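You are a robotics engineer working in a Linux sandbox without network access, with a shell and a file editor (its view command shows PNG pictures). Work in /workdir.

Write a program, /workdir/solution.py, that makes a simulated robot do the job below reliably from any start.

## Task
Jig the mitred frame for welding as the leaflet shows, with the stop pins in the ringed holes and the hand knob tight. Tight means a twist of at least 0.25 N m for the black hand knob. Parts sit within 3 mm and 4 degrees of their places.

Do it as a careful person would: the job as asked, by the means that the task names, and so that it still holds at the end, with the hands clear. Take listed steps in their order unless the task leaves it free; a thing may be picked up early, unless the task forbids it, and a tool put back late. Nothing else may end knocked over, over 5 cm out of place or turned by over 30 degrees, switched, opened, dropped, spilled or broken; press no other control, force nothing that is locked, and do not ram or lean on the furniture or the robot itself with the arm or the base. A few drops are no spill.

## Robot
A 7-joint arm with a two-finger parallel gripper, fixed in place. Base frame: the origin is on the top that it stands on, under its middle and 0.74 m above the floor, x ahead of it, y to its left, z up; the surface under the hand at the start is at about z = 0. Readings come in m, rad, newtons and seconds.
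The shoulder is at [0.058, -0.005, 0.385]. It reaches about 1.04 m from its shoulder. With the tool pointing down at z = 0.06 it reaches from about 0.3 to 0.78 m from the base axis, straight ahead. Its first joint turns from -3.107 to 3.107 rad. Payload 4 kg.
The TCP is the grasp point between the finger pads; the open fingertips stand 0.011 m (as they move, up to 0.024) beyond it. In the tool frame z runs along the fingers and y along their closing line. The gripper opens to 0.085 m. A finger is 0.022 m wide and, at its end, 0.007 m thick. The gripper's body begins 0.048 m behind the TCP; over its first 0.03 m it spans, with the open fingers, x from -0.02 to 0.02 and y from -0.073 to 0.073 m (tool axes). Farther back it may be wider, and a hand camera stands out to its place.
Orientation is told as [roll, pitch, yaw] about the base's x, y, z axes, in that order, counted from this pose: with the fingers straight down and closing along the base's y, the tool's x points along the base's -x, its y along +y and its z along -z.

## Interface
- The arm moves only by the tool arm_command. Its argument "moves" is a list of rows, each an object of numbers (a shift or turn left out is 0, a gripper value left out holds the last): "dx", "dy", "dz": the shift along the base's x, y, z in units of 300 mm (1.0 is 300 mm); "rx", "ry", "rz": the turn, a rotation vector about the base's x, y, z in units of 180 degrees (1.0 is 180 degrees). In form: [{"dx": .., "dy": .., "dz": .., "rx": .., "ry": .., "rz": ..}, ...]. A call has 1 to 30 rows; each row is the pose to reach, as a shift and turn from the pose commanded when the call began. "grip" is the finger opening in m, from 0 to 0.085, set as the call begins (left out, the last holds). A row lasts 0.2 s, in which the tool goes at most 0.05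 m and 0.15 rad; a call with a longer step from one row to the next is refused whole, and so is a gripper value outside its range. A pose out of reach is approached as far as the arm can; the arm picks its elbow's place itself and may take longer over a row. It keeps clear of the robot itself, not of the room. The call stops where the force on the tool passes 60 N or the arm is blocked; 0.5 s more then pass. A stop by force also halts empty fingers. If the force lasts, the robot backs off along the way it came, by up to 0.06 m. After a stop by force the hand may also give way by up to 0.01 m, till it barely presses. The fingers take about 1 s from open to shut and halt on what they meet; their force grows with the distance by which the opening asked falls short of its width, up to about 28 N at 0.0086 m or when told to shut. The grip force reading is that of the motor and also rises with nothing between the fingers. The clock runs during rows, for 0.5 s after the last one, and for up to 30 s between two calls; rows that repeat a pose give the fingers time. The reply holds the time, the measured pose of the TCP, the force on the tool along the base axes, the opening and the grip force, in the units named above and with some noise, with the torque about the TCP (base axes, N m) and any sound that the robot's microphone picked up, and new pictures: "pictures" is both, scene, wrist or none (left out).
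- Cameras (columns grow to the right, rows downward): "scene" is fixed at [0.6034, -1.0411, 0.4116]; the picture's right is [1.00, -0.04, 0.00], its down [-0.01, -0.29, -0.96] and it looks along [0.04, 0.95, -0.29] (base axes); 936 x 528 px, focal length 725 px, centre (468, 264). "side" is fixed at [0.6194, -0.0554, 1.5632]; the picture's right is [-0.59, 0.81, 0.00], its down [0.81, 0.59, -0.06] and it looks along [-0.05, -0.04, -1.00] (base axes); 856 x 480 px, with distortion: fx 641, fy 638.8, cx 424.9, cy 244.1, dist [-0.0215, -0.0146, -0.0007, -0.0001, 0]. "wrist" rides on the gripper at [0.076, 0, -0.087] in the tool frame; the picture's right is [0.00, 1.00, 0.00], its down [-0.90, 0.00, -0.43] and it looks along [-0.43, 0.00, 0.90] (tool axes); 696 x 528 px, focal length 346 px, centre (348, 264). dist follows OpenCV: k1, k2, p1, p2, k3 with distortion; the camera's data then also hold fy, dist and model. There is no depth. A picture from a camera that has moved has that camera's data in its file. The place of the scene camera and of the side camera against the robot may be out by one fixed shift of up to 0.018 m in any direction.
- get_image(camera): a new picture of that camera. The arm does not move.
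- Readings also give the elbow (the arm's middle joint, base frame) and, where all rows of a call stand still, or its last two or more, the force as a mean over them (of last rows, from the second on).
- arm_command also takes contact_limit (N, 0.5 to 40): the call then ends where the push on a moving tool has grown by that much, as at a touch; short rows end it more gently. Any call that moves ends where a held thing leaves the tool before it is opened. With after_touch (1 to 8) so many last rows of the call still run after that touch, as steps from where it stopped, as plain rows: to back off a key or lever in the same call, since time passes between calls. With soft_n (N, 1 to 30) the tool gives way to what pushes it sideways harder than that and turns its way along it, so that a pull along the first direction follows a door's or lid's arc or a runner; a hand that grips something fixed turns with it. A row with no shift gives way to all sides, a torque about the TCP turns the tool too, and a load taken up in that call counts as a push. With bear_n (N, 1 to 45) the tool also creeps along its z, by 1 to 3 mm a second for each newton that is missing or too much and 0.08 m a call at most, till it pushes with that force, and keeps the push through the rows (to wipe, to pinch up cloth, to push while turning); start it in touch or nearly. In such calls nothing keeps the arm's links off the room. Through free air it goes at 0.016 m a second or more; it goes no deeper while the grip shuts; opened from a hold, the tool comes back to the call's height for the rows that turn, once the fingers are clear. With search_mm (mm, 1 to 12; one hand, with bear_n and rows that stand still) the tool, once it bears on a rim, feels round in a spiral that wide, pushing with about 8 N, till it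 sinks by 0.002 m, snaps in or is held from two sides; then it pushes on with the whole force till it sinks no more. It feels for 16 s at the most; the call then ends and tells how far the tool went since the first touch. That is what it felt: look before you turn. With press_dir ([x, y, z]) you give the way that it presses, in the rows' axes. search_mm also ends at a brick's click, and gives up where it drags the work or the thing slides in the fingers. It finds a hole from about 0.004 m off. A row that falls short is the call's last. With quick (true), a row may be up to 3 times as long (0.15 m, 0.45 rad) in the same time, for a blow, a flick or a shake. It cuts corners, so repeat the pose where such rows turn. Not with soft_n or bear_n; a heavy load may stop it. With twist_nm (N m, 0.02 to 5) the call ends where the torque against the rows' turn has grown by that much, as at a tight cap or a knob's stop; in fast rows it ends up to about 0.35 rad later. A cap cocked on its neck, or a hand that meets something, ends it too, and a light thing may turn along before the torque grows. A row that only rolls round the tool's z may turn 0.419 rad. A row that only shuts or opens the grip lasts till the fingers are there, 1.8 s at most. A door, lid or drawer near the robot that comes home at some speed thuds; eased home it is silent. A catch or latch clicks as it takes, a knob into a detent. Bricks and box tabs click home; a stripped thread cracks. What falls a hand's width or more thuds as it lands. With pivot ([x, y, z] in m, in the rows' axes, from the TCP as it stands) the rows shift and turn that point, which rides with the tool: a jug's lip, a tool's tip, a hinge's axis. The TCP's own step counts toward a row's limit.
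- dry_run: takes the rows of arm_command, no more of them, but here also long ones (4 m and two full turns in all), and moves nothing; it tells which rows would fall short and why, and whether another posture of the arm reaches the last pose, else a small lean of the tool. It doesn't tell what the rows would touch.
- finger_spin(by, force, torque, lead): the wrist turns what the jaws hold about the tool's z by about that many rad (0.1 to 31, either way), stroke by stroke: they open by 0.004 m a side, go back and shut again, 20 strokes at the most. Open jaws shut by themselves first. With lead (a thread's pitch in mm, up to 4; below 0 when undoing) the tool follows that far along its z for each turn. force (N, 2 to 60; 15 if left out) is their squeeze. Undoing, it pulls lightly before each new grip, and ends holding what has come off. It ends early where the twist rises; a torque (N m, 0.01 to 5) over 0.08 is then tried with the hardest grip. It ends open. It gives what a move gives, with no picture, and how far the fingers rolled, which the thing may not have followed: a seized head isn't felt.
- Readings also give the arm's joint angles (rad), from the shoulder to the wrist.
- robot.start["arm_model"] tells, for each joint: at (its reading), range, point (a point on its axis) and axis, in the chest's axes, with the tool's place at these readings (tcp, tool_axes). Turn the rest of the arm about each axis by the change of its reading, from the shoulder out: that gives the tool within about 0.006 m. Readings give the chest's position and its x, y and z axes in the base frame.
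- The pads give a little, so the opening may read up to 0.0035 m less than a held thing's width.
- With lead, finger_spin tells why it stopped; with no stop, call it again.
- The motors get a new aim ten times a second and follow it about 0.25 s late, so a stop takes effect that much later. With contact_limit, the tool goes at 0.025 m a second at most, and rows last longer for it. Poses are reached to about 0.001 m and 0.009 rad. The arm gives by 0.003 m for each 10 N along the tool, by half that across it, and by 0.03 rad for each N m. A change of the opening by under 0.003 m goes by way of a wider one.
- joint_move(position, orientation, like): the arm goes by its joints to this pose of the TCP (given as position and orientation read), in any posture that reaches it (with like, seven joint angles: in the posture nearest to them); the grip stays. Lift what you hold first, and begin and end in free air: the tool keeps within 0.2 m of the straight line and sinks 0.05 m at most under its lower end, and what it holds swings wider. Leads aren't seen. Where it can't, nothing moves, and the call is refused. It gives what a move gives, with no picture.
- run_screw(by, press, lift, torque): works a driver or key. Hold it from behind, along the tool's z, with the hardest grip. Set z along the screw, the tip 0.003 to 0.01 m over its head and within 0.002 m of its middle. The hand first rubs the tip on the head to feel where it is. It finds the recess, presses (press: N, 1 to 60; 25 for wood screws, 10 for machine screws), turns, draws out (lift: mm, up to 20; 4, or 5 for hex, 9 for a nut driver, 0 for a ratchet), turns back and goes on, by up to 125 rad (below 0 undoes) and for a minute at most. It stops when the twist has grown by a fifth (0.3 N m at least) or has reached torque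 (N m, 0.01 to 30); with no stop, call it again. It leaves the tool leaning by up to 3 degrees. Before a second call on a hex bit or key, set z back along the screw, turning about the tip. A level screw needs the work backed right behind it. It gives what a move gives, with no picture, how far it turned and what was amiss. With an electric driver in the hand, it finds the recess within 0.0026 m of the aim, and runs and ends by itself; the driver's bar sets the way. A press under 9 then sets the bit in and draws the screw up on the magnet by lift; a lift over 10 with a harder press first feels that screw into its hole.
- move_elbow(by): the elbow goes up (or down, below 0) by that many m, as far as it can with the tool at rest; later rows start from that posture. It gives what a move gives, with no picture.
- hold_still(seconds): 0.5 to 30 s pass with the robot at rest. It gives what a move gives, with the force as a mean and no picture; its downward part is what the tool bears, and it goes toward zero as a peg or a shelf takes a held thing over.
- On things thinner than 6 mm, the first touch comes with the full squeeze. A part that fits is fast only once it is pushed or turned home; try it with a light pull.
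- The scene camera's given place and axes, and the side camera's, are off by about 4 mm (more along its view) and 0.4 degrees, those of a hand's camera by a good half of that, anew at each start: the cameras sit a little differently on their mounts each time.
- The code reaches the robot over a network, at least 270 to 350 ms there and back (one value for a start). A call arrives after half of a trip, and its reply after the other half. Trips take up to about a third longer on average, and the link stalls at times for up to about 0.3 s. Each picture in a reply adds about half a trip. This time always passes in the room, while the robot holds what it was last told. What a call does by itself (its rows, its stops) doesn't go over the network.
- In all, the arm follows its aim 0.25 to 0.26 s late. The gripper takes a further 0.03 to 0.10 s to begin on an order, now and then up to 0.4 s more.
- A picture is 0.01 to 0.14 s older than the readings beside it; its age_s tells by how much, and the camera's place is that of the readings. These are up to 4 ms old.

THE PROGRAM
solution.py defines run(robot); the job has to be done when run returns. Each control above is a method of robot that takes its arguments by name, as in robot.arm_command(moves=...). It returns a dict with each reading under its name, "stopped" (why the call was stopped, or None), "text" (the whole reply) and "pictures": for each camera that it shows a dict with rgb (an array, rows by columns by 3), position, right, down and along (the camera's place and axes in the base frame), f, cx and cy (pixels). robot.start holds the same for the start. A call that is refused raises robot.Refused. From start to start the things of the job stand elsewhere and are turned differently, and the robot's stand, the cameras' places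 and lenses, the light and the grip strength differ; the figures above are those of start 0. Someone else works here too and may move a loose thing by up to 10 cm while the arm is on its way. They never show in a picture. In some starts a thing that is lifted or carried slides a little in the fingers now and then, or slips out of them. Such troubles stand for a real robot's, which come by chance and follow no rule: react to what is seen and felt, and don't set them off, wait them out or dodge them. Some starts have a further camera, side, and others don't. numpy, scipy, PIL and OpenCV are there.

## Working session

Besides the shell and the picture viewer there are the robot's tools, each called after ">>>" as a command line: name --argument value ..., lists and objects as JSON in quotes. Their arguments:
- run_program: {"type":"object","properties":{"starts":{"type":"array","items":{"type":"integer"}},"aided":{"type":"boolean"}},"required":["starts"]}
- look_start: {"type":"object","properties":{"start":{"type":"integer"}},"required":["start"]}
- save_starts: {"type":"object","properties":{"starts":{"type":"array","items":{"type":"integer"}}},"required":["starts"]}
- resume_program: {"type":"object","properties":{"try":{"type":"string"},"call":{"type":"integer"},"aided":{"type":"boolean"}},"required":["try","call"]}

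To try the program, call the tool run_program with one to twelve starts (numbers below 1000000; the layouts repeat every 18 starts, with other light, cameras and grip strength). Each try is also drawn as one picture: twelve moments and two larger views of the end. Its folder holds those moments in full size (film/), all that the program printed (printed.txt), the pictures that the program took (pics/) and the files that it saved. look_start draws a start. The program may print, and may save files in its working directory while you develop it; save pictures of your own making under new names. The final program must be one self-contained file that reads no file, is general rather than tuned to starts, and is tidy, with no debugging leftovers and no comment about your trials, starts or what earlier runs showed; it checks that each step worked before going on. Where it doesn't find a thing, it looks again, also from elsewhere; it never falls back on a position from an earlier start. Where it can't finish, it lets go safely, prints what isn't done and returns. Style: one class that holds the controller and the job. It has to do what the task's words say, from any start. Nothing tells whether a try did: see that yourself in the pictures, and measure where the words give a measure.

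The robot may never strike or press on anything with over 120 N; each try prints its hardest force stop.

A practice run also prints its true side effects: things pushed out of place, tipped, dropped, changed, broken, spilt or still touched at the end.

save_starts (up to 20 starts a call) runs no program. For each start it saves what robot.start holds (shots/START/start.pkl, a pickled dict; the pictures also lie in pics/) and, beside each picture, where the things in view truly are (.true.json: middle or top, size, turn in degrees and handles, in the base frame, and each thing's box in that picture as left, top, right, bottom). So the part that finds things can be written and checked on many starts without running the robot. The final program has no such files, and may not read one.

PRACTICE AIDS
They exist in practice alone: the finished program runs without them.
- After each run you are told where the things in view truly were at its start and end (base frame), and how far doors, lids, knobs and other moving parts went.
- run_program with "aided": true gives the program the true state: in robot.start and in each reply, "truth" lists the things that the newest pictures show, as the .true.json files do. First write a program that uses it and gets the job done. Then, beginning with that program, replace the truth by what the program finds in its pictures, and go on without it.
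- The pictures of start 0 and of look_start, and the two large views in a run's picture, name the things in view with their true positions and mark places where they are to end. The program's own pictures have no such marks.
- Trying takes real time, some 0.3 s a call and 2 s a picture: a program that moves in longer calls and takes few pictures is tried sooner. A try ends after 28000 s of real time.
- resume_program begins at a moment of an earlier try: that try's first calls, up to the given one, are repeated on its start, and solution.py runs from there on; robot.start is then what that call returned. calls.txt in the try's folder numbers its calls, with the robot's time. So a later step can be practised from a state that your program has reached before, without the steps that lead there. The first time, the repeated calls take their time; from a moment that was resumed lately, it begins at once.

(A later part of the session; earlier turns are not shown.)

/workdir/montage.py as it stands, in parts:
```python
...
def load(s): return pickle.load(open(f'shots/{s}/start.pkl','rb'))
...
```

View /workdir/tmp/m_side_0.jpg

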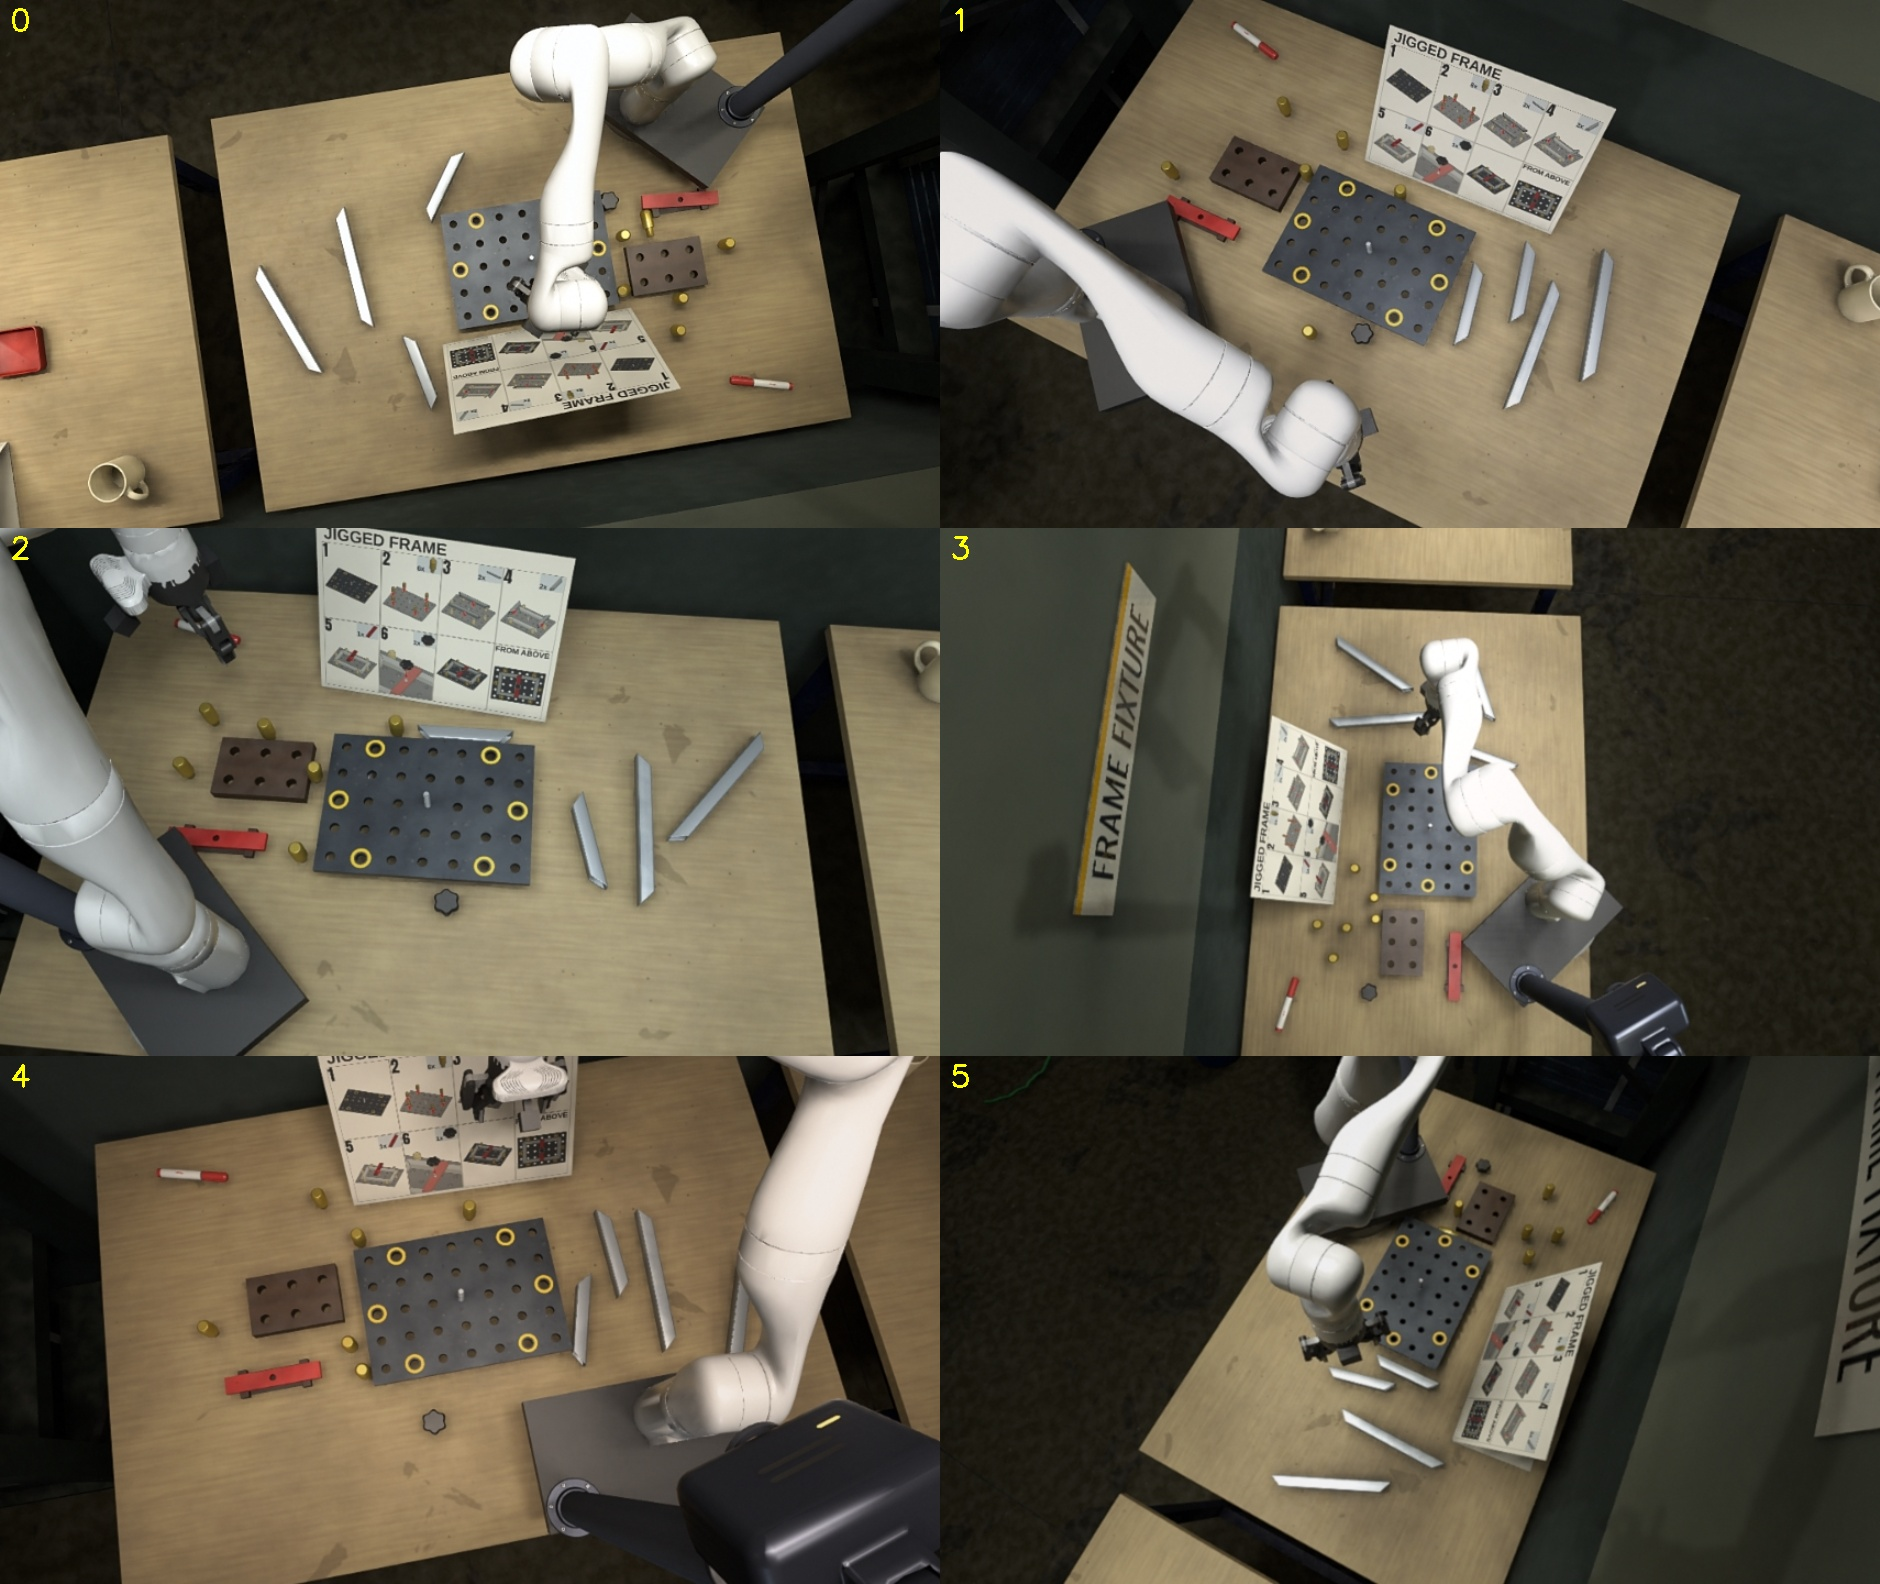

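View /workdir/tmp/m_scene_0.jpg

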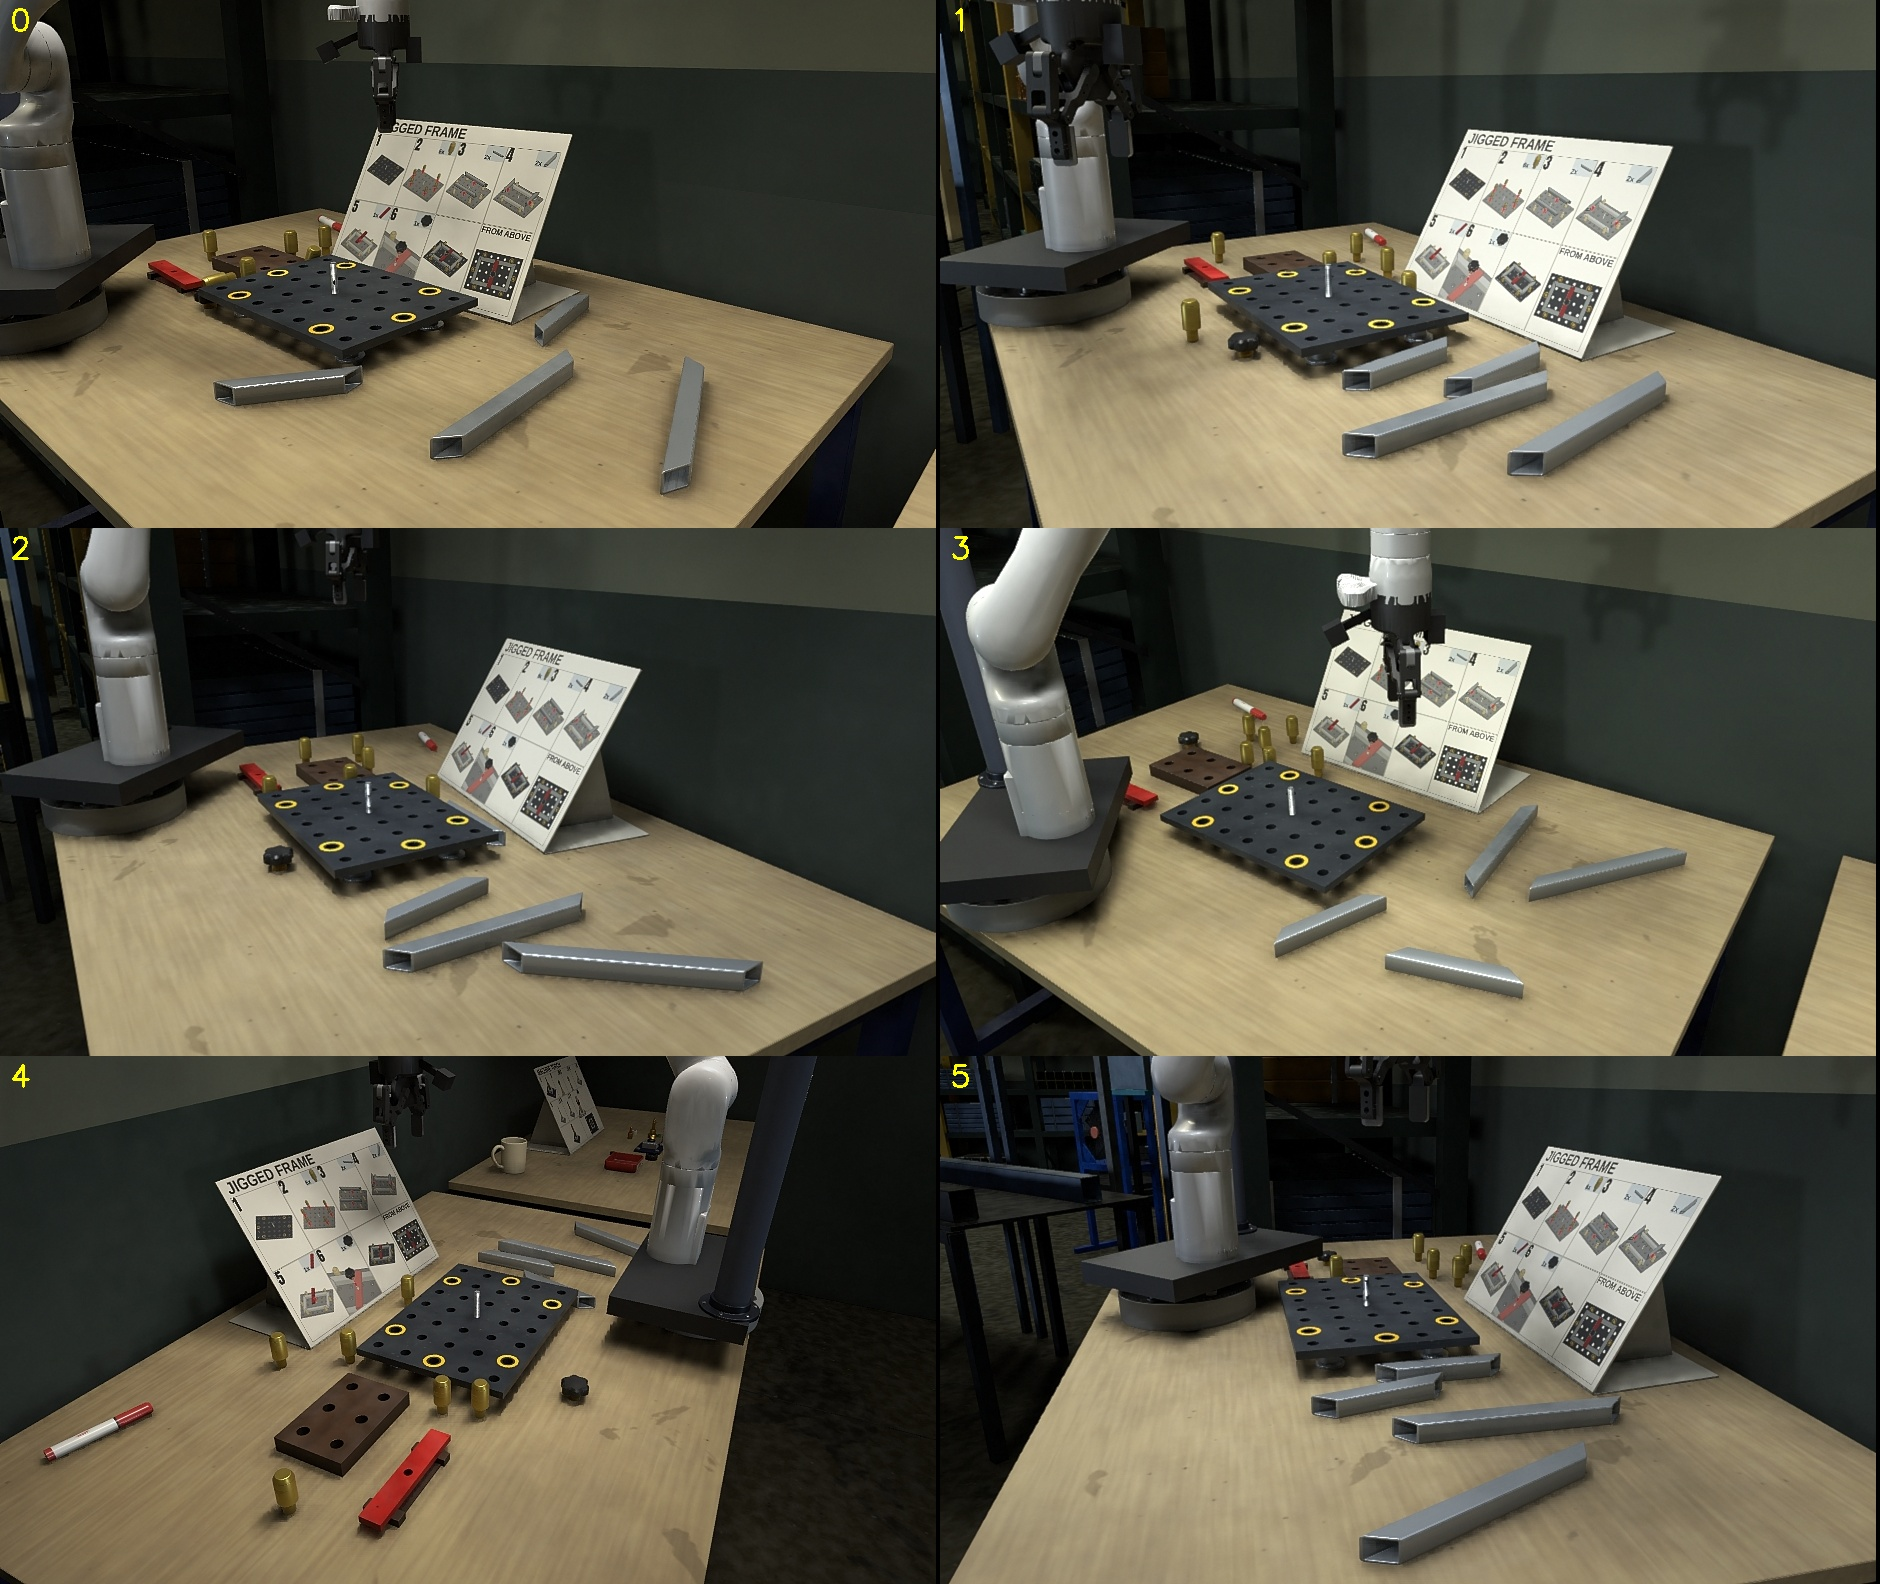

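View /workdir/tmp/m_side_1.jpg

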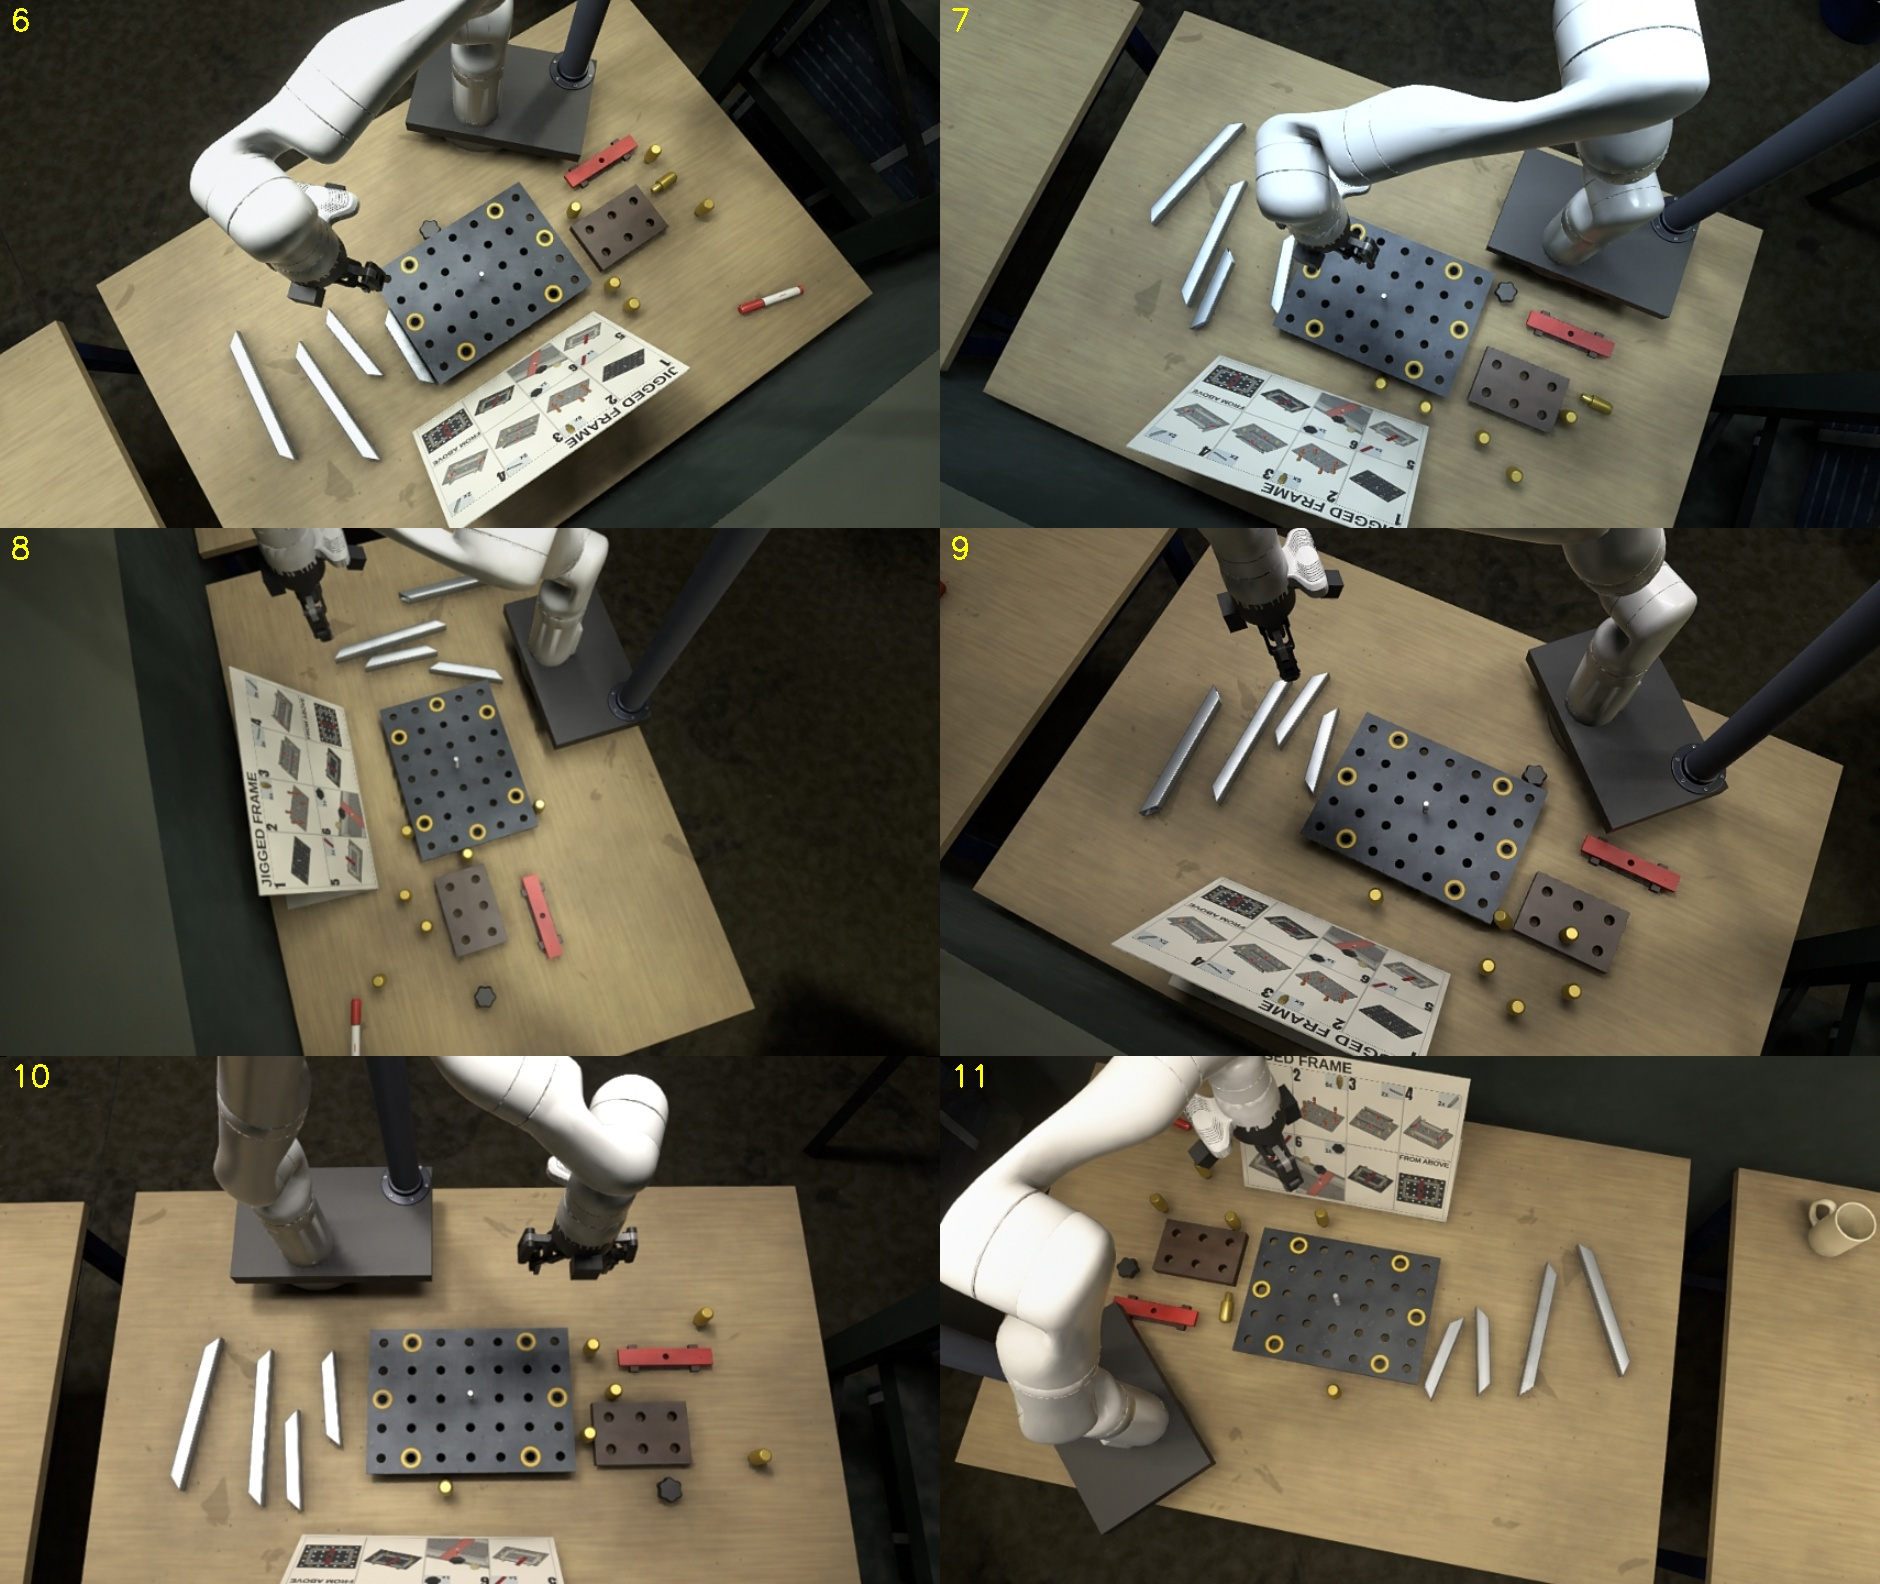

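View /workdir/tmp/m_side_2.jpg

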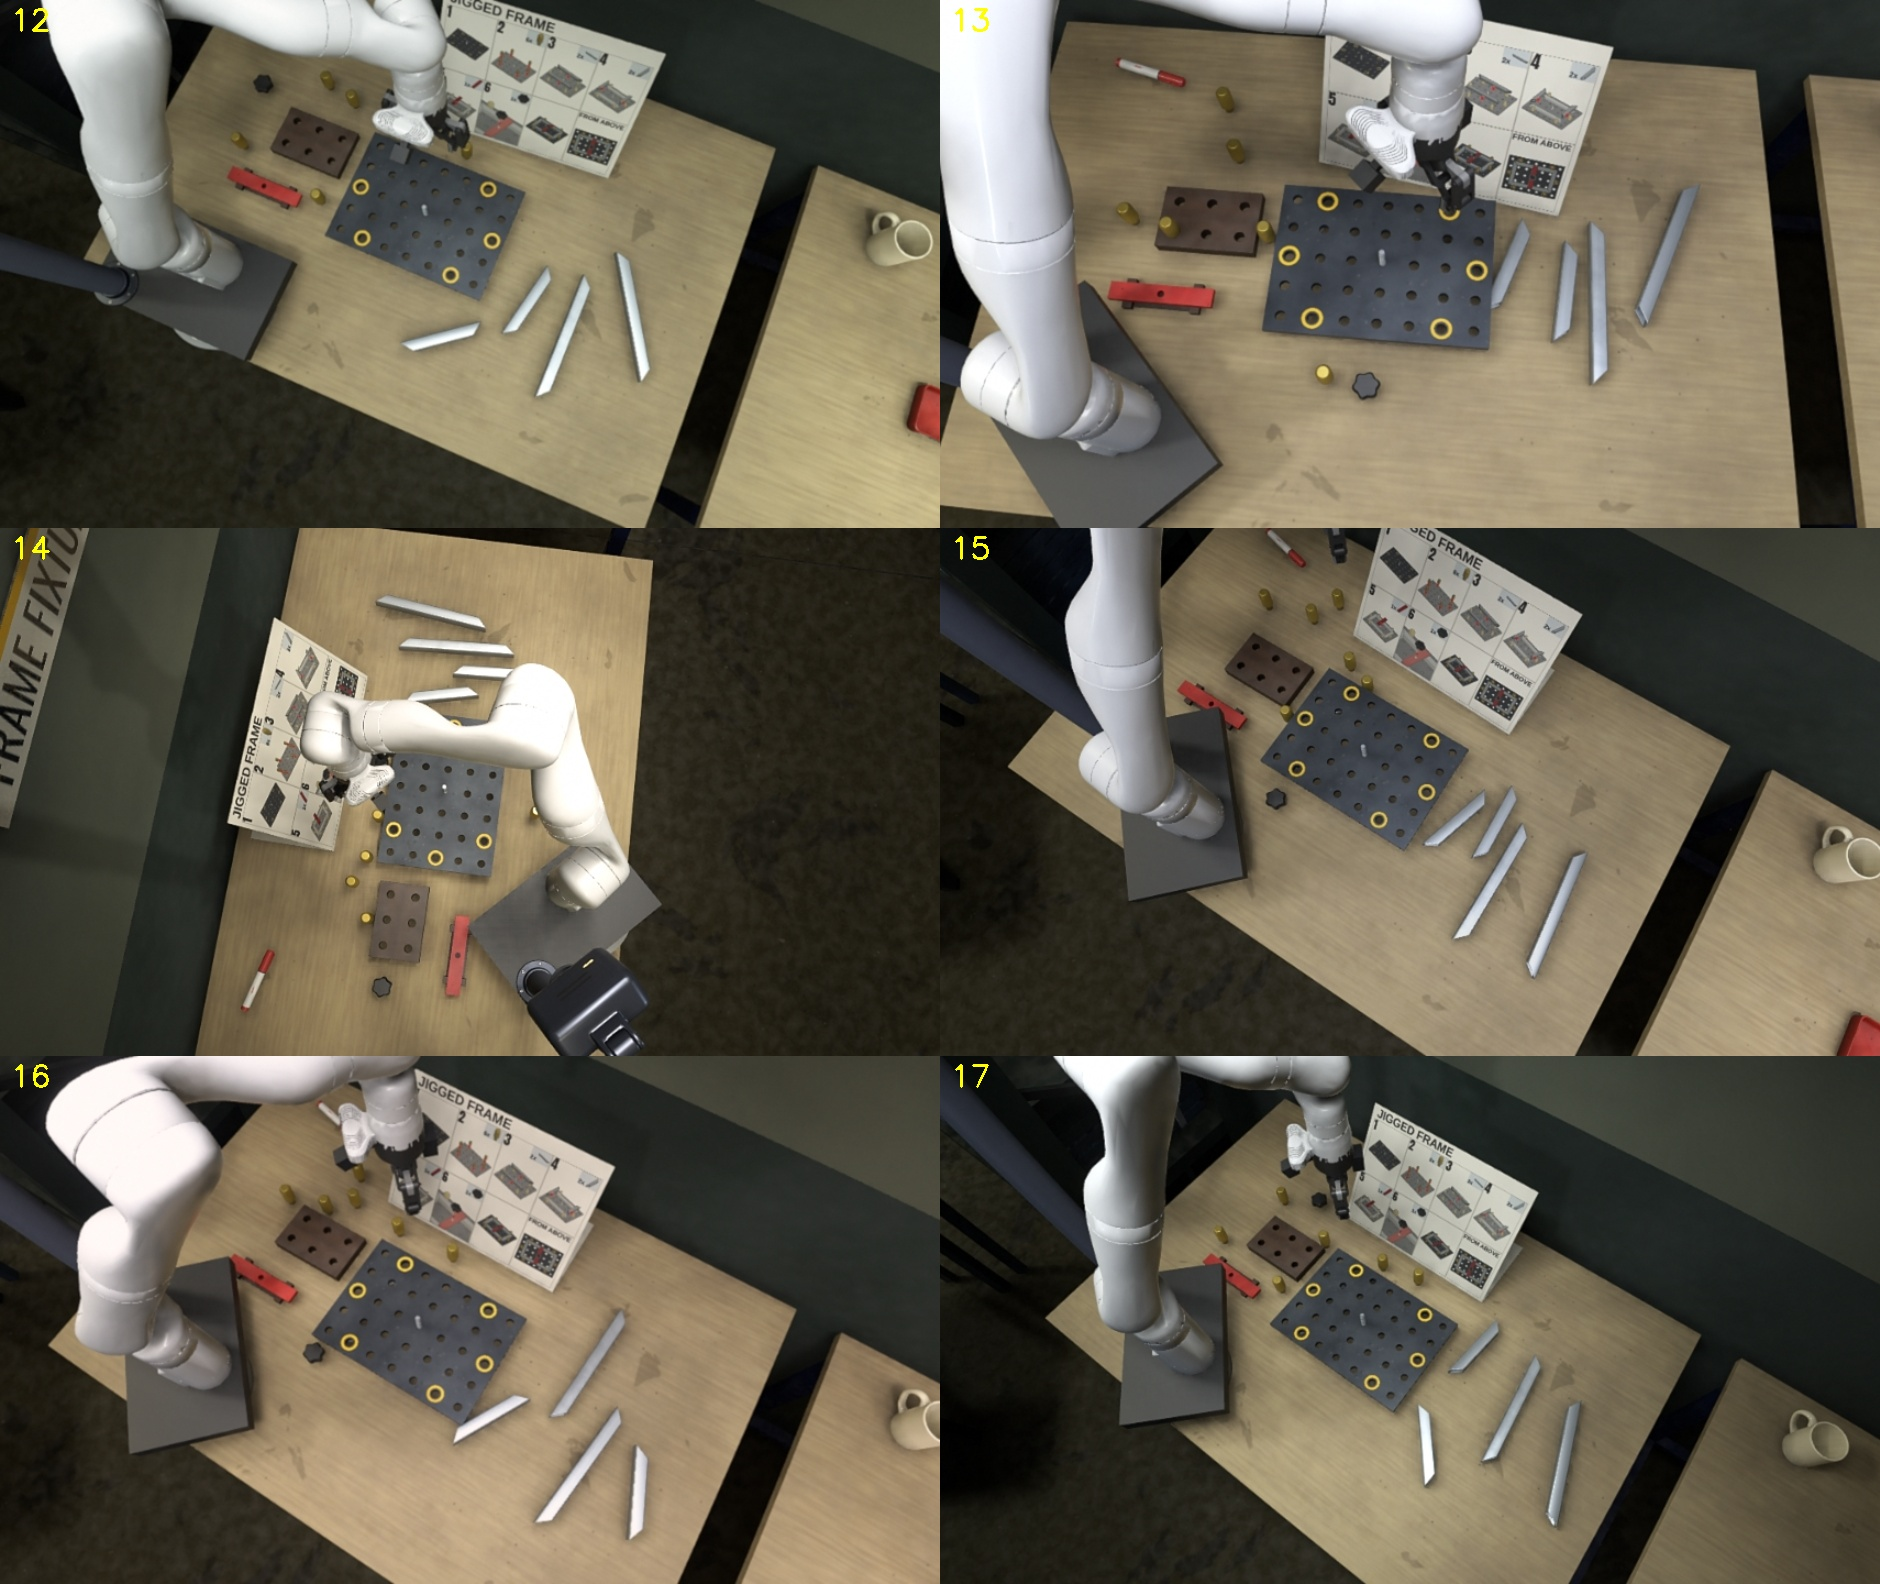

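```bash
cd /workdir; cat > truth.py <<'E'
import json,glob,numpy as np
def things(s):
    out=[]
    for f in sorted(glob.glob(f'/workdir/shots/{s}/pics/*.true.json')):
        for t in json.load(open(f))['things']:
            if not any(o['name']==t['name'] and o['centre']==t['centre'] for o in out): out.append(t)
    return sorted(out,key=lambda t:t['name'])
if __name__=='__main__':
  for s in range(18):
    print('--',s)
    d={}
    for t in things(s):
        c=t['centre']
        d.setdefault(t['name'],[]).append(f"({c[0]:.2f},{c[1]:.2f},{c[2]:.3f} r{np.hypot(*c[:2]):.2f}"+(f" y{t['yaw']:.0f}" if 'pin' not in t['name'] and 'knob' not in t['name'] else '')+(f" T{t['tilt']}" if t['tilt'] else '')+")")
    print(' | '.join(k.split()[-1 if 'tube' not in k else 0]+':'+''.join(v) for k,v in d.items()))
E
python3 truth.py
```

```text
-- 0
knob:(0.25,0.07,0.014 r0.26) | leaflet:(0.63,0.17,0.133 r0.65 y-43) | long:(0.69,-0.29,0.013 r0.75 y50)(0.87,-0.34,0.013 r0.94 y67) | bridge:(0.15,0.20,0.017 r0.25 y-50) | short:(0.43,-0.24,0.013 r0.50 y11)(0.79,-0.04,0.013 r0.79 y-123) | pin:(0.24,0.17,0.012 r0.29 T90)(0.39,0.35,0.030 r0.53)(0.18,0.33,0.030 r0.37)(0.39,0.21,0.030 r0.44 T23)(0.33,0.32,0.030 r0.46)(0.29,0.14,0.030 r0.33)
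-- 1
knob:(0.39,-0.14,0.014 r0.41) | long:(0.69,-0.28,0.013 r0.75 y47)(0.83,-0.27,0.013 r0.88 y56) | bridge:(0.15,0.20,0.017 r0.25 y-45) | short:(0.61,-0.16,0.013 r0.63 y55)(0.72,-0.15,0.013 r0.74 y56) | pin:(0.48,0.26,0.030 r0.55)(0.39,0.37,0.030 r0.54)(0.13,0.31,0.030 r0.34)(0.56,0.10,0.030 r0.56)(0.29,-0.11,0.030 r0.31)(0.39,0.21,0.030 r0.44)
-- 2
knob:(0.38,-0.14,0.014 r0.40) | leaflet:(0.68,0.23,0.133 r0.71 y-52) | long:(0.71,-0.26,0.013 r0.76 y45)(0.86,-0.30,0.013 r0.91 y6) | pen:(0.38,0.57,0.009 r0.68 y-60) | bridge:(0.16,0.20,0.017 r0.25 y-45) | short:(0.60,0.07,0.013 r0.60 y-45)(0.62,-0.21,0.013 r0.66 y-121) | pin:(0.35,0.18,0.031 r0.39 T7)(0.34,0.30,0.030 r0.45)(0.24,0.08,0.030 r0.26)(0.51,0.16,0.030 r0.54)(0.19,0.34,0.030 r0.38)(0.28,0.40,0.030 r0.48)
-- 3
knob:(0.19,0.47,0.014 r0.51) | leaflet:(0.63,0.31,0.133 r0.70 y-47) | long:(0.70,-0.03,0.013 r0.71 y-129)(0.84,-0.13,0.013 r0.85 y-169) | bridge:(0.09,0.27,0.017 r0.28 y-45) | short:(0.42,-0.18,0.013 r0.46 y-154)(0.57,-0.30,0.013 r0.64 y153) | pin:(0.35,0.30,0.030 r0.46)(0.31,0.34,0.030 r0.46)(0.40,0.45,0.030 r0.60)(0.31,0.48,0.030 r0.57)(0.44,0.29,0.030 r0.53)(0.34,0.40,0.030 r0.53)
-- 4
knob:(0.12,0.36,0.014 r0.38) | leaflet:(0.64,0.23,0.133 r0.68 y-92) | long:(0.30,-0.08,0.013 r0.32 y-3)(0.20,-0.21,0.013 r0.29 y157) | bridge:(0.25,0.63,0.017 r0.68 y-90) | short:(0.26,0.07,0.013 r0.27 y164)(0.37,-0.01,0.013 r0.37 y1) | pin:(0.56,0.50,0.030 r0.76)(0.35,0.73,0.030 r0.81)(0.49,0.23,0.030 r0.54)(0.23,0.47,0.030 r0.52)(0.28,0.49,0.030 r0.56)(0.47,0.44,0.030 r0.65)
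-- 5
knob:(0.01,0.37,0.014 r0.37) | leaflet:(0.59,0.23,0.133 r0.64 y-40) | long:(0.64,-0.12,0.013 r0.65 y43)(0.69,-0.27,0.013 r0.74 y68) | bridge:(0.01,0.27,0.017 r0.27 y-45) | short:(0.51,-0.03,0.013 r0.51 y45)(0.48,-0.14,0.013 r0.50 y57) | pin:(0.25,0.40,0.030 r0.47)(0.12,0.25,0.030 r0.28)(0.28,0.47,0.030 r0.55)(0.15,0.51,0.030 r0.53)(0.17,0.20,0.013 r0.27 T90)(0.32,0.37,0.030 r0.49)
-- 6
knob:(0.30,-0.04,0.014 r0.31) | leaflet:(0.61,0.22,0.133 r0.65 y-45) | long:(0.67,-0.15,0.013 r0.69 y48)(0.69,-0.29,0.013 r0.75 y40) | bridge:(0.09,0.27,0.017 r0.28 y-45) | short:(0.54,-0.04,0.013 r0.54 y44)(0.56,-0.14,0.013 r0.58 y52) | pin:(0.34,0.32,0.030 r0.47)(0.38,0.37,0.030 r0.53)(0.06,0.37,0.030 r0.37)(0.21,0.23,0.030 r0.31)(0.10,0.40,0.013 r0.42 T90)(0.15,0.48,0.030 r0.51)
-- 7
knob:(0.17,-0.06,0.014 r0.18) | leaflet:(0.57,-0.31,0.133 r0.65 y-86) | long:(0.29,-0.63,0.013 r0.69 y1)(0.17,-0.73,0.013 r0.75 y-17) | bridge:(0.20,0.08,0.017 r0.22 y-90) | short:(0.30,-0.47,0.013 r0.56 y14)(0.38,-0.58,0.013 r0.70 y-179) | pin:(0.30,0.17,0.012 r0.35 T90)(0.35,0.12,0.030 r0.37)(0.43,-0.13,0.030 r0.45)(0.44,-0.01,0.030 r0.44)(0.42,-0.22,0.030 r0.47)(0.48,0.07,0.030 r0.48)
-- 8
knob:(0.41,0.64,0.014 r0.76) | leaflet:(0.64,0.16,0.133 r0.66 y-94) | long:(0.38,-0.17,0.013 r0.42 y2)(0.20,-0.27,0.013 r0.33 y179) | bridge:(0.25,0.53,0.017 r0.59 y-90) | short:(0.23,-0.04,0.013 r0.24 y-26)(0.37,-0.12,0.013 r0.39 y-3) | pin:(0.36,0.37,0.030 r0.51)(0.50,0.41,0.030 r0.65)(0.59,0.55,0.030 r0.81)(0.47,0.29,0.030 r0.55)(0.48,0.48,0.030 r0.68)(0.19,0.32,0.030 r0.37)
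-- 9
knob:(0.18,0.07,0.014 r0.19) | long:(0.63,-0.17,0.013 r0.66 y46)(0.75,-0.19,0.013 r0.78 y-133) | bridge:(0.09,0.27,0.017 r0.28 y-45) | short:(0.52,-0.10,0.013 r0.53 y58)(0.53,-0.20,0.013 r0.57 y41) | pin:(0.38,0.35,0.030 r0.51)(0.36,0.42,0.030 r0.55)(0.51,0.18,0.030 r0.54)(0.24,0.34,0.034 r0.42)(0.33,0.29,0.030 r0.44 T23)(0.27,0.43,0.030 r0.50)
-- 10
knob:(0.48,0.61,0.014 r0.78) | long:(0.36,-0.08,0.013 r0.37 y0)(0.34,-0.20,0.013 r0.39 y-9) | bridge:(0.25,0.63,0.017 r0.68 y-90) | short:(0.32,0.04,0.013 r0.32 y7)(0.42,-0.02,0.013 r0.42 y5) | pin:(0.23,0.49,0.030 r0.55)(0.32,0.53,0.030 r0.62)(0.47,0.24,0.030 r0.53)(0.18,0.70,0.030 r0.72)(0.39,0.48,0.030 r0.62)(0.43,0.77,0.030 r0.88)
-- 11
knob:(0.15,0.30,0.014 r0.34) | leaflet:(0.65,0.25,0.133 r0.70 y-45) | long:(0.75,-0.25,0.013 r0.79 y41)(0.88,-0.28,0.013 r0.92 y70) | bridge:(0.15,0.20,0.017 r0.25 y-45) | short:(0.56,-0.19,0.013 r0.59 y-147)(0.63,-0.22,0.013 r0.67 y55) | pin:(0.36,-0.13,0.030 r0.38)(0.39,0.40,0.030 r0.55)(0.53,0.17,0.030 r0.55)(0.38,0.27,0.030 r0.46)(0.27,0.38,0.030 r0.47)(0.28,0.13,0.012 r0.30 T90)
-- 12
knob:(0.47,0.14,0.014 r0.49) | leaflet:(0.64,-0.43,0.133 r0.77 y-86) | long:(0.20,-0.68,0.013 r0.71 y0)(0.30,-0.80,0.013 r0.85 y31) | bridge:(0.25,0.03,0.017 r0.25 y-90) | short:(0.24,-0.59,0.013 r0.64 y-11)(0.10,-0.45,0.013 r0.46 y-52) | pin:(0.52,0.01,0.030 r0.52)(0.49,-0.34,0.030 r0.60)(0.50,-0.07,0.030 r0.51)(0.32,0.12,0.030 r0.34)(0.48,-0.20,0.030 r0.52)(0.27,-0.09,0.030 r0.29)
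-- 13
knob:(0.35,-0.16,0.014 r0.39) | leaflet:(0.73,0.08,0.133 r0.74 y-54) | long:(0.72,-0.30,0.013 r0.78 y46)(0.87,-0.31,0.013 r0.92 y-156) | bridge:(0.19,0.16,0.017 r0.25 y-45) | short:(0.65,-0.16,0.013 r0.67 y25)(0.69,-0.25,0.013 r0.74 y39) | pin:(0.27,0.24,0.034 r0.36)(0.38,0.14,0.030 r0.41)(0.23,0.31,0.030 r0.38)(0.48,0.39,0.030 r0.61)(0.31,-0.11,0.030 r0.33)(0.43,0.29,0.030 r0.52)
-- 14
knob:(0.13,0.44,0.014 r0.46) | leaflet:(0.65,0.27,0.133 r0.70 y-46) | long:(0.65,-0.16,0.013 r0.67 y48)(0.76,-0.17,0.013 r0.78 y37) | bridge:(0.09,0.27,0.017 r0.28 y-45) | short:(0.58,-0.06,0.013 r0.58 y58)(0.55,-0.18,0.013 r0.58 y48) | pin:(0.35,0.35,0.030 r0.50)(0.37,0.30,0.030 r0.48)(0.23,-0.06,0.030 r0.23)(0.43,0.23,0.030 r0.49)(0.52,0.15,0.030 r0.54)(0.27,0.38,0.030 r0.46)
-- 15
knob:(0.19,0.03,0.014 r0.19) | leaflet:(0.63,0.28,0.133 r0.69 y-48) | long:(0.58,-0.24,0.013 r0.63 y45)(0.69,-0.32,0.013 r0.75 y-129) | bridge:(0.09,0.27,0.017 r0.28 y-45) | short:(0.54,-0.10,0.013 r0.55 y29)(0.62,-0.12,0.013 r0.63 y47) | pin:(0.40,0.46,0.030 r0.61)(0.24,0.49,0.030 r0.55)(0.34,0.43,0.030 r0.55)(0.40,0.30,0.030 r0.50)(0.42,0.23,0.030 r0.48)(0.24,0.20,0.030 r0.32)
-- 16
knob:(0.24,0.01,0.014 r0.24) | leaflet:(0.67,0.24,0.133 r0.71 y-46) | long:(0.77,-0.15,0.013 r0.79 y41)(0.69,-0.33,0.013 r0.77 y37) | bridge:(0.15,0.20,0.017 r0.25 y-45) | short:(0.78,-0.40,0.013 r0.88 y66)(0.55,-0.20,0.013 r0.58 y-164) | pin:(0.46,0.24,0.030 r0.52)(0.56,0.15,0.030 r0.58)(0.40,0.40,0.030 r0.57)(0.38,0.33,0.030 r0.51)(0.24,0.38,0.030 r0.45)(0.32,0.33,0.030 r0.46)
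-- 17
knob:(0.35,0.42,0.014 r0.55) | leaflet:(0.63,0.28,0.133 r0.69 y-46) | long:(0.72,-0.20,0.013 r0.75 y51)(0.79,-0.33,0.013 r0.86 y-117) | bridge:(0.12,0.23,0.017 r0.26 y-46) | short:(0.67,-0.05,0.013 r0.67 y38)(0.52,-0.25,0.013 r0.57 y85) | pin:(0.26,0.44,0.030 r0.51)(0.35,0.29,0.030 r0.46)(0.49,0.20,0.030 r0.53)(0.10,0.34,0.030 r0.36)(0.24,0.18,0.030 r0.29)(0.56,0.14,0.030 r0.58)
```

```bash
cd /workdir; cat > devlib.py <<'E'
import numpy as np, cv2, time
from scipy.spatial.transform import Rotation as Rot
R0=np.diag([-1.,1,-1])
CAMP=np.array([0.076,0,-0.087]); CAMR=np.array([[0,1,0],[-0.9021,0,-0.4316],[-0.4316,0,0.9021]]).T
def unit(v): v=np.array(v,float); return v/np.linalg.norm(v)
def Rz(a): return Rot.from_rotvec([0,0,a]).as_matrix()
def down(yaw): return Rz(yaw)@R0
def pose_of(r): return np.array(r['position']), Rot.from_euler('xyz',r['orientation']).as_matrix()@R0
class Dev:
    def __init__(s,robot):
        s.robot=robot; s.r=robot.start; s.p,s.R=pose_of(s.r)
    def rows(s,p,R,step=0.045,ang=0.14):
        d=np.array(p)-s.p; rv=Rot.from_matrix(R@s.R.T).as_rotvec()
        n=max(1,int(np.ceil(max(np.linalg.norm(d)/step,np.linalg.norm(rv)/ang))))
        return d,rv,n
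    def row(s,d,rv): return dict(zip(('dx','dy','dz','rx','ry','rz'),[float(x) for x in np.r_[d/0.3,rv/np.pi]]))
    def go(s,p,R=None,step=0.045,ang=0.14,hold=0,**kw):
        R=s.R if R is None else R
        while True:
            d,rv,n=s.rows(p,R,step,ang); m=min(n,30-hold)
            rows=[s.row(d*i/n,rv*i/n) for i in range(1,m+1)]; rows+=rows[-1:]*hold
            k=dict(kw)
            if m<n: k.pop('pictures',None)
            s.r=s.robot.arm_command(moves=rows,**k)
            s.p=s.p+d*m/n; s.R=Rot.from_rotvec(rv*m/n).as_matrix()@s.R
            if s.r['stopped']:
                print('STOP',s.r['text']); s.p,s.R=pose_of(s.r); return s.r
            if m==n: return s.r
    def campose(s,c,target,up=None):
        z=unit(np.array(target)-c)
        up=np.array([0,0,1.]) if up is None else np.array(up,float)
        x=unit(np.cross(z,up)); y=np.cross(z,x)
        return np.c_[x,y,z]
    def look(s,c,target,imgdown):
        c=np.array(c,float); z=unit(np.array(target)-c); y=np.array(imgdown,float); y=unit(y-z*(y@z)); x=np.cross(y,z)
        R=np.c_[x,y,z]@CAMR.T
        return c-R@CAMP,R
    def err(s):
        p,R=pose_of(s.r); return ((p-s.p)*1000).round(1), (Rot.from_matrix(R@s.R.T).as_rotvec()*1000).round(1)
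E
cat > solution.py <<'E'
import sys,os; sys.path.insert(0,'/workdir')
from devlib import *
def run(robot):
    print(os.getcwd(), [a for a in dir(robot) if not a.startswith('_')])
    d=Dev(robot)
    c=np.array([0.627,0.174,0.133]); u=np.array([np.cos(np.radians(-43)),np.sin(np.radians(-43)),0]); n=np.array([u[1],-u[0],0])
    N=unit(n*0.8+np.array([0,0,0.6]))
    d.go(d.p+[0,0,0.08]); d.go([0.42,-0.03,0.36])
    for a,dist,h in ((0,0.3,0),(-0.1,0.21,0.05),(0.1,0.21,0.05),(0.1,0.21,-0.03),(-0.1,0.21,-0.03)):
        t=c+u*a+n*0.03+np.array([0,0,h])
        p,R=d.look(t+N*dist,t-np.array([0,0,-0.03]),(0,0,1))
        r=d.go(p,R,pictures='wrist'); print(d.err(), r['joint angles'])
    print(r['text']); print(r.keys())
    d.go([0.42,-0.03,0.33],down(0.8),pictures='both')
    print(d.r['text'])
    r=robot.dry_run(moves=[d.row(np.array([0.5,-0.3,-0.3]),np.zeros(3))]); print(r)
    r=robot.dry_run(moves=[d.row(np.array([-0.25,0.1,-0.3]),np.zeros(3))]); print(r)
E
```

```text
(no output)
```

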